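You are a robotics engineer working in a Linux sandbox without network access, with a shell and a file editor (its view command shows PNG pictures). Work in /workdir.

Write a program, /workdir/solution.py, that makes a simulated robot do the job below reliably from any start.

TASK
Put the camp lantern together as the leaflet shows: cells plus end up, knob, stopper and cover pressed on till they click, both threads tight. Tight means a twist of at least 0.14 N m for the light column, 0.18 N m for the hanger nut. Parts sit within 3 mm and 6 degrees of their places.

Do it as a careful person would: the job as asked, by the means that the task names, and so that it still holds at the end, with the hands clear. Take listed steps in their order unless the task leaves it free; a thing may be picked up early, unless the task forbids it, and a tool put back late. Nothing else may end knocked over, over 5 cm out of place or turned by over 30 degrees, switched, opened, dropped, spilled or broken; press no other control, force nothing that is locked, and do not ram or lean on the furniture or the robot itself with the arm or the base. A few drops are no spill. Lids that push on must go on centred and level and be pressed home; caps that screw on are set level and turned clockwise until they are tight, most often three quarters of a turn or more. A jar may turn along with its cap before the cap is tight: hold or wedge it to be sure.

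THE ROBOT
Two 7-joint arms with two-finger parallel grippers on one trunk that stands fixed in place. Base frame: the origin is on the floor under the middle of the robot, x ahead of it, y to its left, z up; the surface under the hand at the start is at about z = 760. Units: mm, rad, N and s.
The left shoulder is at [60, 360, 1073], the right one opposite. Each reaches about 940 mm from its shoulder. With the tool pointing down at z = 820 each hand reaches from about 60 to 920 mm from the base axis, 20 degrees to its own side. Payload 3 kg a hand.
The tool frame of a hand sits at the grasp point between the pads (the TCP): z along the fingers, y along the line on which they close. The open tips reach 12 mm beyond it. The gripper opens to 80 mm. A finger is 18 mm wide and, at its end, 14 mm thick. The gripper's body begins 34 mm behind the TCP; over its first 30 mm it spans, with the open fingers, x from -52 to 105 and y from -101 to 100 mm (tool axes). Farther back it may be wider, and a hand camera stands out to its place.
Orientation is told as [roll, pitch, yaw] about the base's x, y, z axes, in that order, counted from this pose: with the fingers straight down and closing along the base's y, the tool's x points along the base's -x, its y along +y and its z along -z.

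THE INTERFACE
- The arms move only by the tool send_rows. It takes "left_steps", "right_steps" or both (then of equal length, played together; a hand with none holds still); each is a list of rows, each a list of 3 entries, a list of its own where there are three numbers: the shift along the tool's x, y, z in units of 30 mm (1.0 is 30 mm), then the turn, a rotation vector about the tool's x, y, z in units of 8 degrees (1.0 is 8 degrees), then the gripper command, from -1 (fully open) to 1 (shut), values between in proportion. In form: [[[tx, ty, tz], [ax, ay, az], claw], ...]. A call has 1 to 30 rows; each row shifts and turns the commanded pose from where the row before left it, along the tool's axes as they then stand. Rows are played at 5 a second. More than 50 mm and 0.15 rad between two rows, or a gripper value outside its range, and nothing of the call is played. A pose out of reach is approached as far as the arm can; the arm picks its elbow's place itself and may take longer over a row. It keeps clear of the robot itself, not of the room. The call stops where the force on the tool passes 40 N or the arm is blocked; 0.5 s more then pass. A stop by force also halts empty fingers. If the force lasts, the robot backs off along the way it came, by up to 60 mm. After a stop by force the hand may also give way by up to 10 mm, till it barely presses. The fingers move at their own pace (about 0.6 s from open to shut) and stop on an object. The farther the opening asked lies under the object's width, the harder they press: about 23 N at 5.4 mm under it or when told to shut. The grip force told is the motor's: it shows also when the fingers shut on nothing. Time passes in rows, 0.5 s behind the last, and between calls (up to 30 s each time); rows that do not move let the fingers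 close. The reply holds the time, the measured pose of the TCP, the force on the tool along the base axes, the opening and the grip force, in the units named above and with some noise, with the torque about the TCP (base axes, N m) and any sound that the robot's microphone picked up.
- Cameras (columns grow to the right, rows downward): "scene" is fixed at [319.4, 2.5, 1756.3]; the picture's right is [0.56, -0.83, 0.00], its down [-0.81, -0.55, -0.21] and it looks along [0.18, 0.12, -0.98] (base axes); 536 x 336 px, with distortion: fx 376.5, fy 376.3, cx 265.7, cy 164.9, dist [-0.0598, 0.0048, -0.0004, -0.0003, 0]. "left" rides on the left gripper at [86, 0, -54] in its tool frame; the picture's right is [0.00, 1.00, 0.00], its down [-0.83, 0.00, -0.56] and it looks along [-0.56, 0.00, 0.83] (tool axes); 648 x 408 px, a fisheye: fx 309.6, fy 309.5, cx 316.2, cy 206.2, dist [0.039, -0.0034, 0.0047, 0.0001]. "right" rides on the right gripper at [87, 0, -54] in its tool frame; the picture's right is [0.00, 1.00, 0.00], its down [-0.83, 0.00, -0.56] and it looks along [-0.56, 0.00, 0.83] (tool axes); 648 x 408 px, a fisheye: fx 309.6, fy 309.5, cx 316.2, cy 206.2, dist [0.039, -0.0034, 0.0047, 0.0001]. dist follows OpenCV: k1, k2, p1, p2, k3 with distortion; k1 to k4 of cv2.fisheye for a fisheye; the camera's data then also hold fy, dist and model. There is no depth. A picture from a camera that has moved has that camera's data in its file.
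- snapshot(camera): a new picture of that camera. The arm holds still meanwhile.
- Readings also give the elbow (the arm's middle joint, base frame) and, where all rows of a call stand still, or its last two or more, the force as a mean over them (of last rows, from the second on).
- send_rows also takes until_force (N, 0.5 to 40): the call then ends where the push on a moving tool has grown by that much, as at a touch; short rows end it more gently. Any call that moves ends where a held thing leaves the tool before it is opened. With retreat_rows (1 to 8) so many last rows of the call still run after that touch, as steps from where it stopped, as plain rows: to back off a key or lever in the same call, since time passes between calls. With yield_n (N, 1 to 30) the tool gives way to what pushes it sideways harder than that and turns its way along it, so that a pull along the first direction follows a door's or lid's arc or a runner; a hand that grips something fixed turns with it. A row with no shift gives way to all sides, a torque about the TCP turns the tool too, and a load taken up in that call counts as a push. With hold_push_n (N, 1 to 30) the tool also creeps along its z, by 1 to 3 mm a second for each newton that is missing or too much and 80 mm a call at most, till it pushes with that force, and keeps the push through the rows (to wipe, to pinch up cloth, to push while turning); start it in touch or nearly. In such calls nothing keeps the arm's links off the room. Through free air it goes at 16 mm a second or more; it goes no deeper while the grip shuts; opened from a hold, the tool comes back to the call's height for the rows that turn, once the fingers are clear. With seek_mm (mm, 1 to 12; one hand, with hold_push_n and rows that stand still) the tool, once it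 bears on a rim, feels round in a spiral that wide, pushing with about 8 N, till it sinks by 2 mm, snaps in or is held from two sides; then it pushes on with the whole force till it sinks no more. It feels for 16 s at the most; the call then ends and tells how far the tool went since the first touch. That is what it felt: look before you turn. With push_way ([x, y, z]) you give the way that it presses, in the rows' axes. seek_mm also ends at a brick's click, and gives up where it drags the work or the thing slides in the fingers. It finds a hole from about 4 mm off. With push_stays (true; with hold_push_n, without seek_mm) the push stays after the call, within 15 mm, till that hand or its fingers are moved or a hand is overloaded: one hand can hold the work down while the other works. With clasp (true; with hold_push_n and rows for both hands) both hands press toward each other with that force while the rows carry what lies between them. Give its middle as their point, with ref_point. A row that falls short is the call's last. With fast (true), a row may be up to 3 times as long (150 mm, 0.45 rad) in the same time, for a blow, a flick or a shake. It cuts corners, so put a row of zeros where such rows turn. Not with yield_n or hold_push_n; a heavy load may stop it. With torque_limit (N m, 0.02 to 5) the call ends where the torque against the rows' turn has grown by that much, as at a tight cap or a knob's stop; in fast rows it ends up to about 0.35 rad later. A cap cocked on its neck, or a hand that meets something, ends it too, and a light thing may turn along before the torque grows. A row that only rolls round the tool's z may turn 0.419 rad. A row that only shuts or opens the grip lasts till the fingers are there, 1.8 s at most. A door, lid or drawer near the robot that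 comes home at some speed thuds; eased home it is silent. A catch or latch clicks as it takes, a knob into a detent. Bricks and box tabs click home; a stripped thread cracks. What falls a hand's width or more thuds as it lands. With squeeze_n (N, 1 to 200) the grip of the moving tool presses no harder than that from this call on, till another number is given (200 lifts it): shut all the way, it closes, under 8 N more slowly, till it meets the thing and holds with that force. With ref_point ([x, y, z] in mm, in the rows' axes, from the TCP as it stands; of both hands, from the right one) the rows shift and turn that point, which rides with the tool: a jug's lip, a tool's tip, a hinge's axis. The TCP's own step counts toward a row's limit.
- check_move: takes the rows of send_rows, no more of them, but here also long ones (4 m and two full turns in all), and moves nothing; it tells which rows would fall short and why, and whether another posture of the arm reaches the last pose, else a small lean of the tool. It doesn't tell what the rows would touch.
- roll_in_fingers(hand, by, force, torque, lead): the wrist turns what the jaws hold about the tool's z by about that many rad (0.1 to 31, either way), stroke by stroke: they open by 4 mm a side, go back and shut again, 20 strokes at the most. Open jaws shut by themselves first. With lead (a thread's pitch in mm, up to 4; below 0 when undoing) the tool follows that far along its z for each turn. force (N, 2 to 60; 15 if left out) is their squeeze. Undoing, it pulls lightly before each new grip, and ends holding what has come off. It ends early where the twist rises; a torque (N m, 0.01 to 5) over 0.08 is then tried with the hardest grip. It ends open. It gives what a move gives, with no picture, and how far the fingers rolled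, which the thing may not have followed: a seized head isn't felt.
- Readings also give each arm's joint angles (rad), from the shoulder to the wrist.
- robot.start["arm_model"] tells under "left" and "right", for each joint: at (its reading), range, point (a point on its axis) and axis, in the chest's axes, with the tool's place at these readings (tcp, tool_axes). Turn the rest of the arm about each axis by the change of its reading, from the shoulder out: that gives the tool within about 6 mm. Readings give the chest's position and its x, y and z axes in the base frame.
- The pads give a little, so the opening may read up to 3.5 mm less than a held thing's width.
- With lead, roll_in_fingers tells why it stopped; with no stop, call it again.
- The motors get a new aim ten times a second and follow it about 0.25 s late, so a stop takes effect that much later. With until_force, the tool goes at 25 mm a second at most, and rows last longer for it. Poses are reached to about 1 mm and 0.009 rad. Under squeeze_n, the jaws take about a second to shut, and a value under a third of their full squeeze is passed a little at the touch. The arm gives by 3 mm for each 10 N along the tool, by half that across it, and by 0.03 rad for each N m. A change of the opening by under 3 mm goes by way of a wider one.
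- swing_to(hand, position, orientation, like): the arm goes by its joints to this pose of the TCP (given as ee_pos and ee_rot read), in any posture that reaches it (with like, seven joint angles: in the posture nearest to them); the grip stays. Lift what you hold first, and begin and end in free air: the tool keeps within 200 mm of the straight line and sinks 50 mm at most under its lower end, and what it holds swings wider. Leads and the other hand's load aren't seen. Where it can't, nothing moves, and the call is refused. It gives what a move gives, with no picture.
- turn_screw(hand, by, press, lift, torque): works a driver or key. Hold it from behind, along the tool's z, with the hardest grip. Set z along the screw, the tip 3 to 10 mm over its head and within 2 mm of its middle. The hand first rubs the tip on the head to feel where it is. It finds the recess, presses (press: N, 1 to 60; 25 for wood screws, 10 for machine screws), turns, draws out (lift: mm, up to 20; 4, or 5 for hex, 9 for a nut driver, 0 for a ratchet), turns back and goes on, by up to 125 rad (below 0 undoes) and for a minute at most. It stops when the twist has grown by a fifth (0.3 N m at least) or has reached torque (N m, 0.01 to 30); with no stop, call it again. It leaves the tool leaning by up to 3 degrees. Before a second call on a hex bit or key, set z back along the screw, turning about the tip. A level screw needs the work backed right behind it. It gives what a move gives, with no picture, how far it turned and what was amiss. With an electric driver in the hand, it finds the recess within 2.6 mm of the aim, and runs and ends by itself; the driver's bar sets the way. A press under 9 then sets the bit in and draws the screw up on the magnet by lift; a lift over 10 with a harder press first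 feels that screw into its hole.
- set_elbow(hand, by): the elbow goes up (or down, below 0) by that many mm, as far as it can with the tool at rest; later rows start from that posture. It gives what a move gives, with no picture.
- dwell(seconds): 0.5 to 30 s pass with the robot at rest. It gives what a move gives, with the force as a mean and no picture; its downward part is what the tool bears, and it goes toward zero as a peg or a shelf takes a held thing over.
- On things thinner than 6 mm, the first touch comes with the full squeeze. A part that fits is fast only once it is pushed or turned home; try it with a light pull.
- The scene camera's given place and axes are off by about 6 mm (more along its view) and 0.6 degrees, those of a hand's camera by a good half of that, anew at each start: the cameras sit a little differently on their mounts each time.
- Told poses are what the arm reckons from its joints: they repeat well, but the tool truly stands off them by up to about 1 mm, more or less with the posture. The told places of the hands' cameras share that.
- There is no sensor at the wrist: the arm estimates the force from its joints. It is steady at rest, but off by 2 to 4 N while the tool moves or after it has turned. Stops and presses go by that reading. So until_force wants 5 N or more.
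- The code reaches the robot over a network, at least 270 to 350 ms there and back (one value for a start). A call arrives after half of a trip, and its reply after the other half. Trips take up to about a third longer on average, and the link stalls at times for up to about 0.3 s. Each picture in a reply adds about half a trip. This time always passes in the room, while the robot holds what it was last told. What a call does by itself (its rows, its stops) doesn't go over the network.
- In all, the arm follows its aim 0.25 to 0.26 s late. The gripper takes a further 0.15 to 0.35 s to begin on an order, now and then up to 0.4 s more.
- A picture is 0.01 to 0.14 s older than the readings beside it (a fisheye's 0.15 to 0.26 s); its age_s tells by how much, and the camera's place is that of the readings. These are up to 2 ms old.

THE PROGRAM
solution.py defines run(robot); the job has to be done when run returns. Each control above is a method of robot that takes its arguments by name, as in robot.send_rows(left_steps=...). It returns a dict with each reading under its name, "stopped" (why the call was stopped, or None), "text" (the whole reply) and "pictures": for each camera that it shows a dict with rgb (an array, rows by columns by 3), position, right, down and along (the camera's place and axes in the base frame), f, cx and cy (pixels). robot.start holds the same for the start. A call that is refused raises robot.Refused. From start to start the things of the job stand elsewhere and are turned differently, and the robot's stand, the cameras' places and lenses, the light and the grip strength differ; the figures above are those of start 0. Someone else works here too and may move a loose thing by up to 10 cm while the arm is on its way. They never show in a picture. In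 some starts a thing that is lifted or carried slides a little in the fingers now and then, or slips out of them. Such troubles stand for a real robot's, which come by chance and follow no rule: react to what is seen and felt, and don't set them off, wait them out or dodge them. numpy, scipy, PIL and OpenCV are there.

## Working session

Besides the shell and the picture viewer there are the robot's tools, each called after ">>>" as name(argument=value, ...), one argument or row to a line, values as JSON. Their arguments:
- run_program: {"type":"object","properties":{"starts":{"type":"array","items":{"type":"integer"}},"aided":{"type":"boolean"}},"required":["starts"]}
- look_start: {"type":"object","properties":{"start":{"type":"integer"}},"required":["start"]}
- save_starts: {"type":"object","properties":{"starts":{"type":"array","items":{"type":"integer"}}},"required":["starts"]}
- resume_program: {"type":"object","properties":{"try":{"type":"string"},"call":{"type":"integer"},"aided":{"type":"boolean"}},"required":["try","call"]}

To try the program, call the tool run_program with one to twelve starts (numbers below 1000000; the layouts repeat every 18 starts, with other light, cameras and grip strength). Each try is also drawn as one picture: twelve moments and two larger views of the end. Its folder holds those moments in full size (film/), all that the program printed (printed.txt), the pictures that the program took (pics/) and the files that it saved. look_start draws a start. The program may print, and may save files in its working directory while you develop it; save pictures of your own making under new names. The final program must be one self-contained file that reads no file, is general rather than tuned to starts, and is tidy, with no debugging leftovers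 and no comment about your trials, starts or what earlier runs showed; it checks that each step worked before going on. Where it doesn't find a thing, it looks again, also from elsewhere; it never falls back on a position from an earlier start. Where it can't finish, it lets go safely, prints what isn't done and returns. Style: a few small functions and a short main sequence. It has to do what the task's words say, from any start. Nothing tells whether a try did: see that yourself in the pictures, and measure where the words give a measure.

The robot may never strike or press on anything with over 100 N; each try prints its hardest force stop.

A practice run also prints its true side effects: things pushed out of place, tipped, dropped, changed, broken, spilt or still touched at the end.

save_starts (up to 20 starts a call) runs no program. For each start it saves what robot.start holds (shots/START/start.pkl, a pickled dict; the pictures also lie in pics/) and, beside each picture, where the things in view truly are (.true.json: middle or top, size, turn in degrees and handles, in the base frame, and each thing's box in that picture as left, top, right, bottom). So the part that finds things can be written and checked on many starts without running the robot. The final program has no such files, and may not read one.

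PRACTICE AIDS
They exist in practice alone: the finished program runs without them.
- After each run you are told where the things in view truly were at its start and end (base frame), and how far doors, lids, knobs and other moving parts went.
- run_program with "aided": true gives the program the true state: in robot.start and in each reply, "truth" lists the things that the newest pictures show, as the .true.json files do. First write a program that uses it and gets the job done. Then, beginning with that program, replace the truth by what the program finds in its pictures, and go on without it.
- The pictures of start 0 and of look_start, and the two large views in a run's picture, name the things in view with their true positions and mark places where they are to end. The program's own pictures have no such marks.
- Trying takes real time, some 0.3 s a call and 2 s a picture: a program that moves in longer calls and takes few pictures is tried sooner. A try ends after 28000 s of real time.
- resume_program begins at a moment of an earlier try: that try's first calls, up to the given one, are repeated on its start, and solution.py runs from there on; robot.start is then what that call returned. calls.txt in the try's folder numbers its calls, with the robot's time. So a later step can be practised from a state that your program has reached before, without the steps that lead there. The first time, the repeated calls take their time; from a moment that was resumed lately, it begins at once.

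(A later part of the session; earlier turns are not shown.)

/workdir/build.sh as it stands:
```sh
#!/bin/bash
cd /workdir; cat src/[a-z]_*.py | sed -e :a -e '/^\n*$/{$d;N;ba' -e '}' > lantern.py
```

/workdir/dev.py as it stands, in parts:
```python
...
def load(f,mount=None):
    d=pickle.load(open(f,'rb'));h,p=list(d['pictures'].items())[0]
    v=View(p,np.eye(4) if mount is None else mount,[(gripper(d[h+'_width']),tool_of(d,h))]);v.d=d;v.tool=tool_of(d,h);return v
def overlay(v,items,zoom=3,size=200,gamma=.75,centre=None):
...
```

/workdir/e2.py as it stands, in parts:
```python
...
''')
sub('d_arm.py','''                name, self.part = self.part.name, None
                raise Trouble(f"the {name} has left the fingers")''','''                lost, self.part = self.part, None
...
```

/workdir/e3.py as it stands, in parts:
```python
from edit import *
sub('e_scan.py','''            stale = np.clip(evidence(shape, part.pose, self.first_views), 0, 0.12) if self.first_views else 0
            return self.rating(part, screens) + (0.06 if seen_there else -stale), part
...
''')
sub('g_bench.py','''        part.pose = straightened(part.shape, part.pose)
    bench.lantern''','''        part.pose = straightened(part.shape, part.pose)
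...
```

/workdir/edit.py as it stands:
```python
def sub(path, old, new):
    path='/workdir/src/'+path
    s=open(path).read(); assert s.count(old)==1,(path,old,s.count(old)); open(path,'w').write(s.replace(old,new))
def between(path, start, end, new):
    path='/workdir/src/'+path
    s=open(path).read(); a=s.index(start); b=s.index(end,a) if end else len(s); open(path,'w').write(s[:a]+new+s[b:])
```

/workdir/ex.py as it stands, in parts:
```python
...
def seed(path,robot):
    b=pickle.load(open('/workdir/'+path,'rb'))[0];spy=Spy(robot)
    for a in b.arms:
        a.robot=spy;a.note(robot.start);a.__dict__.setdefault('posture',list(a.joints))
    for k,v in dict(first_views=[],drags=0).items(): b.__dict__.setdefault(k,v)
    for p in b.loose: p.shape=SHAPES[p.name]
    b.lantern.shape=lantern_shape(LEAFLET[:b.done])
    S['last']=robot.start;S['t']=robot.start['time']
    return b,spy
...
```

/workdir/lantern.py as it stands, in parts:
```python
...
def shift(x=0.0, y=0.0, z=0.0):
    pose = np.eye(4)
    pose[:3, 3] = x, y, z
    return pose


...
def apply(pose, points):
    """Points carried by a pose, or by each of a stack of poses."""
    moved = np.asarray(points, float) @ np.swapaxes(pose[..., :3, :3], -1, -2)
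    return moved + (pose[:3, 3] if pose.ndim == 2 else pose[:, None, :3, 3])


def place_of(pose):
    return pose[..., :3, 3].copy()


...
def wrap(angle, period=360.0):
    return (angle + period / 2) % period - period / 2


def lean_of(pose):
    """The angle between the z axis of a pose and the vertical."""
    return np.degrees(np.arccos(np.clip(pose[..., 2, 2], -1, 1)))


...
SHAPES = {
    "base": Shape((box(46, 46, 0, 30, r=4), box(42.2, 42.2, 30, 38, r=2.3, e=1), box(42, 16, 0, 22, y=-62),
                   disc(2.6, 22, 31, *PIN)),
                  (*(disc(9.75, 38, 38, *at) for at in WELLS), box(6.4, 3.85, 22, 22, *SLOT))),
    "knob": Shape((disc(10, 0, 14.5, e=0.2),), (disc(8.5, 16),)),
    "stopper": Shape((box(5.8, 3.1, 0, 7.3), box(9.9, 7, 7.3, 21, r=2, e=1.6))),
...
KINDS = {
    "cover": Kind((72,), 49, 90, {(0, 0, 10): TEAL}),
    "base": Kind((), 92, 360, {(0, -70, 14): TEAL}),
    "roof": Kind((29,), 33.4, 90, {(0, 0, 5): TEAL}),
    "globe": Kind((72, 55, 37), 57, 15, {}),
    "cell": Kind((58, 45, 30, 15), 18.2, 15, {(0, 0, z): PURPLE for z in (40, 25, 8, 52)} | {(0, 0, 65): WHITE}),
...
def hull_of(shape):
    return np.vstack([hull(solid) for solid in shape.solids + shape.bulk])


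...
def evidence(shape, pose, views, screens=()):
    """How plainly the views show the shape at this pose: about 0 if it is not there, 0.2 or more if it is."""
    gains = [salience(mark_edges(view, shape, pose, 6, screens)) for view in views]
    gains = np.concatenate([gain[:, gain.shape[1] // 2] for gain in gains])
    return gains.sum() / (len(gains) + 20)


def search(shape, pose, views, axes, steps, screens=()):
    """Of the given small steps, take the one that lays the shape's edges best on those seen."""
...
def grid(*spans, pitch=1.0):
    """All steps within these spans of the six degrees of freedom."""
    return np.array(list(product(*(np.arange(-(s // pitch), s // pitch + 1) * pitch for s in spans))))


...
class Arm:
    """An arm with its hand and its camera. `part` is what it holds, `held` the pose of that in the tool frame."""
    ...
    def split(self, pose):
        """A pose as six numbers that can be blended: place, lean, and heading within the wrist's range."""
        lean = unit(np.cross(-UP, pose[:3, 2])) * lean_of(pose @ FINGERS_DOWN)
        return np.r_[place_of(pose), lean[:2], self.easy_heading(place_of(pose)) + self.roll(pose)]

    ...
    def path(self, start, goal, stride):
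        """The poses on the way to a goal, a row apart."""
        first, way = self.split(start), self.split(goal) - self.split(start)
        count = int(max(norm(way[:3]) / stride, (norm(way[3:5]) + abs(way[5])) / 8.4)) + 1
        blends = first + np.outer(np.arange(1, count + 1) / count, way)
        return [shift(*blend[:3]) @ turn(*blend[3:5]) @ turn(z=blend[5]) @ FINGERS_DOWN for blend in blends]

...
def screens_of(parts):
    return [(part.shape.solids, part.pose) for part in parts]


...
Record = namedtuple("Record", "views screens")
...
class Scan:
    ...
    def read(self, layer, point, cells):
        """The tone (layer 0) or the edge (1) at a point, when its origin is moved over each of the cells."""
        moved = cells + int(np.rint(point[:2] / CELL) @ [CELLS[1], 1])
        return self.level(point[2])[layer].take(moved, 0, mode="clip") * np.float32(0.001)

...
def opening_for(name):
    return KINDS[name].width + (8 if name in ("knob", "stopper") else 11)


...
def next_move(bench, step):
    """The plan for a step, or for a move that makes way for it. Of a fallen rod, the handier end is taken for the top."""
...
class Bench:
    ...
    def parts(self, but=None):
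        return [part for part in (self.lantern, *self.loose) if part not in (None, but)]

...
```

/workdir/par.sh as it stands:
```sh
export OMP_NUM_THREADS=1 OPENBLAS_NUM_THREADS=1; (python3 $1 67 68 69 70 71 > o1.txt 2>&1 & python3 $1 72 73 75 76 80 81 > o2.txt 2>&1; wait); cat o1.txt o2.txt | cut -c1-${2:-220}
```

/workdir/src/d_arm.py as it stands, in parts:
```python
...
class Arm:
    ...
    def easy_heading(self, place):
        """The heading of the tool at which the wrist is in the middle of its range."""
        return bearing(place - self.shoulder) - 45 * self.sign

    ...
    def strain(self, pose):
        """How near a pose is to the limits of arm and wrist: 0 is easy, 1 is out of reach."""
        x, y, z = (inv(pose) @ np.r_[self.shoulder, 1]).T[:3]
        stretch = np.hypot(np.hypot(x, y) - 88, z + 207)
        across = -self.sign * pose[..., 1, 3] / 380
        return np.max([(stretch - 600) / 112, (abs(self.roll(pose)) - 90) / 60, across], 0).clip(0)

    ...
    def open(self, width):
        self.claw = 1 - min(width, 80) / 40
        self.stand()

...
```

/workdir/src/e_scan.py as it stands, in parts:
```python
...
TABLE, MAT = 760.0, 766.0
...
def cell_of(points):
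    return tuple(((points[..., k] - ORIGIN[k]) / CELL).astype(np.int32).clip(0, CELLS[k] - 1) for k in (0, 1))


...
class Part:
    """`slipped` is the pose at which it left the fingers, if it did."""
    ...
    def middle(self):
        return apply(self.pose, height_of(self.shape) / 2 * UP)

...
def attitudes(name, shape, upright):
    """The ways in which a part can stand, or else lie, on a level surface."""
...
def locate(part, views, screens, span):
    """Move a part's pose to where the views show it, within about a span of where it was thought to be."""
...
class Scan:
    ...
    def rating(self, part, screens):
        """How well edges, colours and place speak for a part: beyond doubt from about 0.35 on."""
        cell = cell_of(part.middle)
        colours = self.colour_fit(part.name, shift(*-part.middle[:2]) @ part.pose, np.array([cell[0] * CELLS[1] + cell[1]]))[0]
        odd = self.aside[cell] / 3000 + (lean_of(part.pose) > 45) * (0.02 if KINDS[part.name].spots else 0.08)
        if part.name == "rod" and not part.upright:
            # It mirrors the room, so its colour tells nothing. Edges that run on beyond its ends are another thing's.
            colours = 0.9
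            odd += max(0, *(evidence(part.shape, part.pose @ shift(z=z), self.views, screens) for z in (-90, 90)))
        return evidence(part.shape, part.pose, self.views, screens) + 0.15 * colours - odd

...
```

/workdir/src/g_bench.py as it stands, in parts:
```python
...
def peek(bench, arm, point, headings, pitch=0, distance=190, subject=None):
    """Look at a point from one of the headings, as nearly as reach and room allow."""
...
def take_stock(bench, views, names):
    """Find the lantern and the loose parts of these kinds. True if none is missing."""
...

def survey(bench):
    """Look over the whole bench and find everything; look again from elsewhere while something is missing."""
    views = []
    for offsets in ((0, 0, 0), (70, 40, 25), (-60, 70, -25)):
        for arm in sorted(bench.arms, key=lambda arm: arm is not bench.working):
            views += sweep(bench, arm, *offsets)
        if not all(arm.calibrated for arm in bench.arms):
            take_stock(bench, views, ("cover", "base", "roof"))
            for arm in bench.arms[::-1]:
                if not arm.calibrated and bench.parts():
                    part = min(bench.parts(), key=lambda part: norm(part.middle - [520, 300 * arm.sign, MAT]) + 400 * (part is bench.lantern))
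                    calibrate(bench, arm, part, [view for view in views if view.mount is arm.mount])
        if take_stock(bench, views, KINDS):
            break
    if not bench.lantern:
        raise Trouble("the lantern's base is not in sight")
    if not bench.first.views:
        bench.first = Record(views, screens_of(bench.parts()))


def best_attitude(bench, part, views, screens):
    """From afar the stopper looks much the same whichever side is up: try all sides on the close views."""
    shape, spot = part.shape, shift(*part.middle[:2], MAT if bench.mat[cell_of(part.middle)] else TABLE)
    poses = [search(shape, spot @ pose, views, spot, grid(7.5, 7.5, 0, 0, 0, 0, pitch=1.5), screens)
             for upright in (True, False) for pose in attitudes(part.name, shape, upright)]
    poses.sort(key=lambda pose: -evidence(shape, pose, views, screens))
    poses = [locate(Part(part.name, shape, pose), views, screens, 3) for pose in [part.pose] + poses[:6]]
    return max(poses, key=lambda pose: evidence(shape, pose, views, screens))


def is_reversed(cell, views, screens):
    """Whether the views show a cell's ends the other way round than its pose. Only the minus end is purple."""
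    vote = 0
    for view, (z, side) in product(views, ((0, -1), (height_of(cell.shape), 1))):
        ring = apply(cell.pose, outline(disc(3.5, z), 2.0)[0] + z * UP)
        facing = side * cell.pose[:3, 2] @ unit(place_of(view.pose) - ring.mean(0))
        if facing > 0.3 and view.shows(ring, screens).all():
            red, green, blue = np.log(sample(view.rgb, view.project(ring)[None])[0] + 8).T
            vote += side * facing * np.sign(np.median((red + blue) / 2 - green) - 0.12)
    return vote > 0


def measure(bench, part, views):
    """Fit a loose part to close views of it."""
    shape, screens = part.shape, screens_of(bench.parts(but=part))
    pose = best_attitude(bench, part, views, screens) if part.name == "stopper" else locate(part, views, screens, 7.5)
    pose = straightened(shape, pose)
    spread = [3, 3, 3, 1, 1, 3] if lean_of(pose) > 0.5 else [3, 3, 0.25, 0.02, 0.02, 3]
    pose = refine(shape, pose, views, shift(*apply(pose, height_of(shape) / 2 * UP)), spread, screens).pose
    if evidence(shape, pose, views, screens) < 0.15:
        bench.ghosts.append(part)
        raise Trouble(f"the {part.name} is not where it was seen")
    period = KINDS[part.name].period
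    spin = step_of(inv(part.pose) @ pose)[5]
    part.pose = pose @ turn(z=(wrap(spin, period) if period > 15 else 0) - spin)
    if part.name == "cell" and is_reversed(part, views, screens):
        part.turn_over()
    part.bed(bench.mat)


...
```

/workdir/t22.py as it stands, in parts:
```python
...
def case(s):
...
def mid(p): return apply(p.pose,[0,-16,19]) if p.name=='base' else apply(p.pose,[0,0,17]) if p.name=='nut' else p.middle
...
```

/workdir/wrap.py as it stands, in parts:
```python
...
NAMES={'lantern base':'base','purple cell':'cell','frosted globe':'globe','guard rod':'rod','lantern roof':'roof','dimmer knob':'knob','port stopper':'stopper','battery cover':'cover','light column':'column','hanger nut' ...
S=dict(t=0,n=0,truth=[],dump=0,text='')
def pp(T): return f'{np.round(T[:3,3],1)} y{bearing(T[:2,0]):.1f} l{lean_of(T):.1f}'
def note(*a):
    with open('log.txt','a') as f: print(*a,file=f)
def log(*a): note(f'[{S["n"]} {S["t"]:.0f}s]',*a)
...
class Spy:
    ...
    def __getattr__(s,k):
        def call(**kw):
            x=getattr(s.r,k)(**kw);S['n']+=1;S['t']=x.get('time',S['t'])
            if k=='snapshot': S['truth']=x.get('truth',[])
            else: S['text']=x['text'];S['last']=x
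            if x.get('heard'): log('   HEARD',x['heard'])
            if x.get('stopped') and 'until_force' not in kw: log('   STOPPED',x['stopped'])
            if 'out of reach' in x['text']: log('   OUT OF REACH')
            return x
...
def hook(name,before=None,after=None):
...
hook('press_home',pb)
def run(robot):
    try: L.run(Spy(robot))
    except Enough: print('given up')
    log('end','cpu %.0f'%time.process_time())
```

```bash
cd /workdir; python3 - <<'E'
from edit import *
sub('e_scan.py','''(0.02 if KINDS[part.name].spots else 0.08)''','''(0.08 if part.name in ("globe", "nut") else 0.02)''')
sub('d_arm.py','''np.max([(stretch - 600) / 112, (abs''','''np.max([(stretch - 600) / 112, (330 - stretch) / 110, (abs''')
between('g_bench.py','def best_attitude','def is_reversed','''def best_attitude(bench, part, views, screens):
    """From afar a small part looks much the same whichever side is up: try all sides on the close views."""
    shape, spot = part.shape, shift(*part.middle[:2], MAT if bench.mat[cell_of(part.middle)] else TABLE)
    poses = [search(shape, spot @ pose, views, spot, grid(7.5, 7.5, 0, 0, 0, 0, pitch=1.5), screens)
             for upright in (True, False) for pose in attitudes(part.name, shape, upright)]
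    poses.sort(key=lambda pose: -evidence(shape, pose, views, screens))
    poses = [locate(Part(part.name, shape, pose), views, screens, 3) for pose in [part.pose, spot] + poses[:6]]
    return max(poses, key=lambda pose: evidence(shape, pose, views, screens) - 0.06 * (part.name == "nut" and lean_of(pose) > 30))


''')
sub('g_bench.py','''    pose = best_attitude(bench, part, views, screens) if part.name == "stopper" else locate(part, views, screens, 7.5)
''','''    pose = locate(part, views, screens, 7.5)
    if part.name == "stopper" or part.name in ("knob", "nut") and (lean_of(pose) > 30 or evidence(shape, pose, views, screens) < 0.15):
        pose = best_attitude(bench, part, views, screens)
''')
sub('g_bench.py','''    if evidence(shape, pose, views, screens) < 0.15:
        bench.ghosts''','''    overall, latest = (evidence(shape, pose, some, screens) for some in (views, views[-1:]))
    if overall < 0.08 if lean_of(pose) > 30 else overall < 0.14 or latest < 0.1:
        bench.ghosts''')
sub('g_bench.py','''def survey(bench):''','''def confirm(bench, part):
    """Measure a part from close by. False if it is not there."""
    arm = min(bench.arms, key=lambda arm: norm(arm.shoulder - part.middle))
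    views = [view for turns in ((60, 30, 90), (-60, -30, -90))
             for view in peek(bench, arm, part.middle, arm.easy_heading(part.middle) + np.array(turns), subject=part)]
    with suppress(Trouble):
        return not views or not measure(bench, part, views)
    return False


def survey(bench):''')
sub('g_bench.py','''        if take_stock(bench, views, KINDS):
''','''        if take_stock(bench, views, KINDS) and all(confirm(bench, part) for part in bench.loose if not part.upright):
''')
E
./build.sh; cat > t34.py <<'E'
"""offline: can the fallen parts of run 054 be planned for?"""
from t22 import *
for s in map(int,sys.argv[1:]):
    b0,views,close,T,drops,fp=case(s);b=pickle.load(open(f'found/f{s}.pkl','rb'));o=[]
    for c,vs in close:
        t=min(T,key=lambda t:norm(c-t['centre']));ps=[p for p in b.loose if p.name==NAMES[t['name']] and norm(mid(p)-c)<30]
        if not ps or len(vs)<2 or t['tilt']<3 and c[2]<810: continue
        p=min(ps,key=lambda p:norm(mid(p)-c))
        try: L.measure(b,p,vs)
        except Trouble: o.append(f'{p.name} REJECTED');continue
        q=copy.copy(b);q.loose=[x for x in b.loose if x is p or x.name!=p.name and any(y.name==x.name and norm(y.middle-x.middle)<15 for y in fp)]
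        step=[x for x in L.LEAFLET if x.name==p.name][0];t0=time.time()
        try: r=L.next_move(q,step);r=f'{r.part.name} {"fit" if norm(place_of(r.goal-b.lantern.pose@step.seat))<1 else "aside"} l{lean_of(r.goal):.0f} c{r.cost:.0f}'
        except Trouble as e: r='NO PLAN'
        o.append(f"{p.name}{np.int_(c).tolist()} l{lean_of(p.pose):.0f} -> {r} ({time.time()-t0:.0f}s)")
    print(s,'; '.join(o),flush=True)
E
time bash par.sh t34.py 420
```

```text
67 rod[714, -53, 765] l93 -> NO PLAN (1s); rod[579, -227, 771] l92 -> rod fit l0 c4 (1s)
68 rod[593, -175, 771] l90 -> roof aside l0 c18 (5s); rod[622, -325, 765] l85 -> rod fit l0 c4 (1s)
69 cell[598, 130, 775] l85 -> cell aside l90 c11 (2s); cell[628, 77, 775] l90 -> NO PLAN (0s); cell[691, 109, 775] l89 -> cell aside l90 c12 (1s); cover[583, 3, 829] l33 -> cover aside l0 c4 (1s)
70 rod[650, -271, 771] l91 -> rod fit l0 c5 (1s); cover[544, 384, 799] l4 -> cover fit l0 c0 (0s); column[548, 3, 786] l79 -> column aside l90 c10 (4s)
71 rod[686, -168, 824] l0 -> rod fit l0 c4 (0s); roof[614, -46, 795] l22 -> roof fit l0 c1 (0s)
72 rod[582, -211, 771] l89 -> rod fit l0 c4 (1s); stopper[377, 145, 776] l91 -> stopper aside l12 c18 (1s)
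73 cell[717, 170, 775] l89 -> globe aside l0 c10 (5s); cell[654, 275, 785] l111 -> cell aside l90 c11 (5s); stopper[569, 4, 773] l0 -> stopper fit l0 c3 (0s)
75 rod[548, -40, 771] l97 -> column aside l0 c9 (2s); rod[593, -84, 771] l90 -> nut aside l0 c12 (3s); rod[763, -89, 765] l90 -> rod aside l90 c15 (2s); roof[444, 88, 778] l0 -> roof fit l0 c0 (0s); stopper[528, -77, 773] l89 -> column aside l0 c18 (8s)
76 cell[659, 211, 775] l90 -> cell aside l90 c11 (4s); cell[754, 191, 774] l86 -> cell aside l90 c12 (3s); nut[531, -84, 776] l126 -> nut aside l90 c11 (6s)
80 
81 cell[769, 190, 772] l97 -> cell aside l90 c13 (3s); cell[576, -202, 775] l91 -> cell aside l0 c8 (1s)
real	0m55.048s
user	1m12.039s
sys	0m1.870s
```

```bash
cd /workdir; python3 - <<'E'
s=open('wrap.py').read()
s=s.replace("""log('   OUT OF REACH')""","""log('   OUT OF REACH',re.findall('[^.\\n]*out of reach[^\\n]*',x['text'])[0][:260],[np.round(x[h+'_joint angles'],2).tolist() for h in ('left','right') if h+'_steps' in kw],[x[h+'_ee_pos'] for h in ('left','right') if h+'_steps' in kw])""")
s=s.replace("def run(robot):","""hook('confirm',after=lambda r,x,t,b,p:log('  confirm',p.name,r))
import random
FORCED={}
_play=Arm.play;_fit=L.fit
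def play(a,steps,**o):
    if S.get('drop') and a.part and len(steps)>4:
        S['drop']=False;k=S['rnd'].randint(2,min(len(steps),27)-1)
        rows=[[(s[:3]/30).tolist(),(s[3:]/8).tolist(),1.0 if i<k-2 else 1-opening_for(a.part.name)/40] for i,s in enumerate(steps[:k+3])]
        a.note(a.robot.send_rows(**{a.side+'_steps':rows}));log('FORCED DROP',a.part.name,'row',k,'of',len(steps),pp(a.pose@a.held));steps=[np.zeros(6)]*5
    return _play(a,steps,**o)
Arm.play=play
def fit_(b,plan,step):
    if b.done in S.get('forced',[]): S['forced'].remove(b.done);S['drop']=True
    try: return _fit(b,plan,step)
    finally: S['drop']=False
L.fit=fit_
def force():
    s=int(os.getcwd().split('start')[-1]) if 'start' in os.getcwd() else 0
    S['rnd']=random.Random(s);S['forced']=list(FORCED.get(s,[]))
def run(robot):
    force()""")
open('wrap.py','w').write(s)
s=open('ex.py').read()
s=s.replace("dict(first_views=[],drags=0)","dict(first=Record([],[]),drags=0)").replace("p.shape=SHAPES[p.name]","p.shape=SHAPES[p.name];p.__dict__.setdefault('slipped',None)")
open('ex.py','w').write(s)
E
cat > solution.py <<'E'
import sys; sys.path.insert(0,'/workdir')
import wrap
from wrap import run
wrap.S['most']=9
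wrap.FORCED.update({78:[8,10],85:[3,9],86:[7,11],87:[9,13],88:[2,14],89:[6,12],93:[7,10],97:[4,8],90:[0,5,9],94:[1,11],99:[2,5],102:[8,12]})
E
python3 -c "import solution"; cat > t35.py <<'E'
from t22 import *
b0,views,close,T,drops,fp=case(73);b=pickle.load(open(f'found/f73.pkl','rb'))
for c,vs in close:
    if norm(c-[569,4,773])<3: break
p=[p for p in b.loose if p.name=='stopper'][0];sc=screens_of(b.parts(but=p));sh=p.shape
spot=shift(*p.middle[:2],MAT)
poses=[search(sh,spot@pose,vs,spot,grid(7.5,7.5,0,0,0,0,pitch=1.5),sc) for u in (True,False) for pose in attitudes('stopper',sh,u)]
poses.sort(key=lambda q:-evidence(sh,q,vs,sc));ims=[]
for q in poses[:8]:
    r=locate(Part('stopper',sh,q),vs,sc,3);print(pp(q),evidence(sh,q,vs,sc),pp(r),evidence(sh,r,vs,sc));ims.append(np.vstack([overlay(v,[(sh,r)],zoom=4,size=60) for v in vs]))
cv2.imwrite('v/a.png',np.hstack(ims[:5]))
E
python3 t35.py
```

```text
[566.5  14.1 773. ] yaw 10.0 lean 90.0 0.2694542 [566.9  14.2 773.2] yaw 10.9 lean 88.5 0.27747574
[571.7 -14.1 773. ] yaw -170.0 lean 90.0 0.22431882 [572.5 -14.1 775.4] yaw -167.7 lean 97.3 0.24485883
[564.8  13.6 773. ] yaw 20.0 lean 90.0 0.22003268 [566.8  14.2 773. ] yaw 11.1 lean 86.9 0.27601612
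[569.9  -0.7 787. ] yaw 10.0 lean 180.0 0.19968936 [569.9   0.3 787.7] yaw 10.8 lean 178.5 0.19660735
[568.   15.6 775.9] yaw -80.0 lean 90.0 0.19842586 [568.3  14.5 772.3] yaw -87.6 lean 85.5 0.23417649
[572.9   2.3 766. ] yaw 15.0 lean 0.0 0.19762649 [569.5  -0.6 759.5] yaw 11.1 lean 3.3 0.27888522
[572.9   2.3 766. ] yaw 10.0 lean 0.0 0.19577794 [569.5  -0.7 759.5] yaw 11.1 lean 3.3 0.27922955
[568.4  14.3 773. ] yaw 0.0 lean 90.0 0.1948544 [567.   14.3 773.2] yaw 10.4 lean 88.4 0.27781558
```

View /workdir/v/a.png

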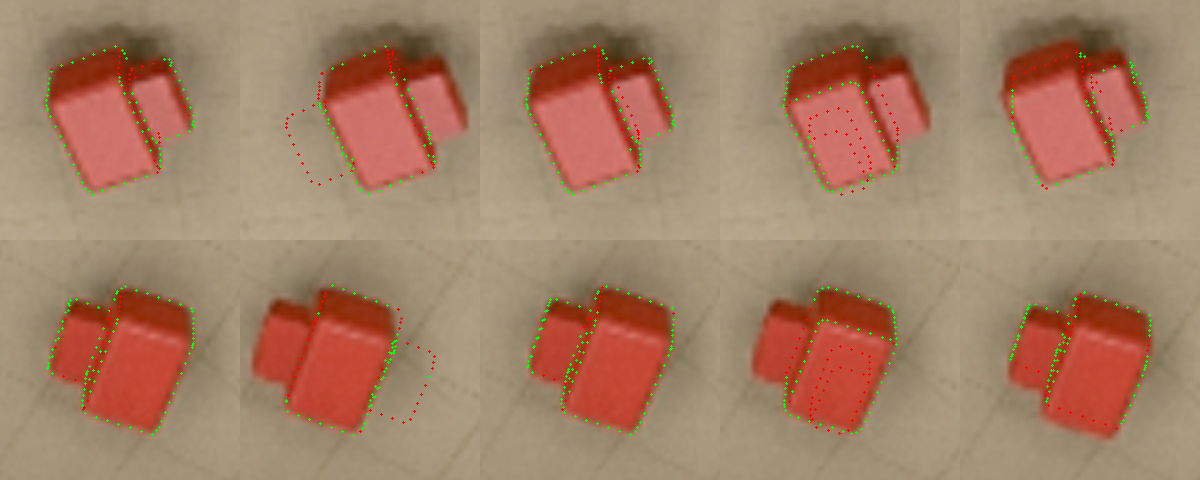

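```bash
cd /workdir; python3 - <<'E'
from edit import *
sub('g_bench.py','''    return max(poses, key=lambda pose: evidence(shape, pose, views, screens) - 0.06 * (part.name == "nut" and lean_of(pose) > 30))
''','''
    def merit(pose):
        gap = abs(apply(pose, hull_of(shape))[:, 2].min() - spot[2, 3])
        return evidence(shape, pose, views, screens) - 0.01 * min(gap, 7) - 0.06 * (part.name == "nut" and lean_of(pose) > 30)
    return max(poses, key=merit)
''')
E
./build.sh; OMP_NUM_THREADS=1 python3 t34.py 72 73 75 | tr ';' '\n' | grep stopper
```

```text
 stopper[377, 145, 776] l91 -> stopper aside l12 c18 (0s)
 stopper[569, 4, 773] l88 -> stopper aside l12 c11 (1s)
 stopper[528, -77, 773] l89 -> column aside l0 c18 (6s)
```

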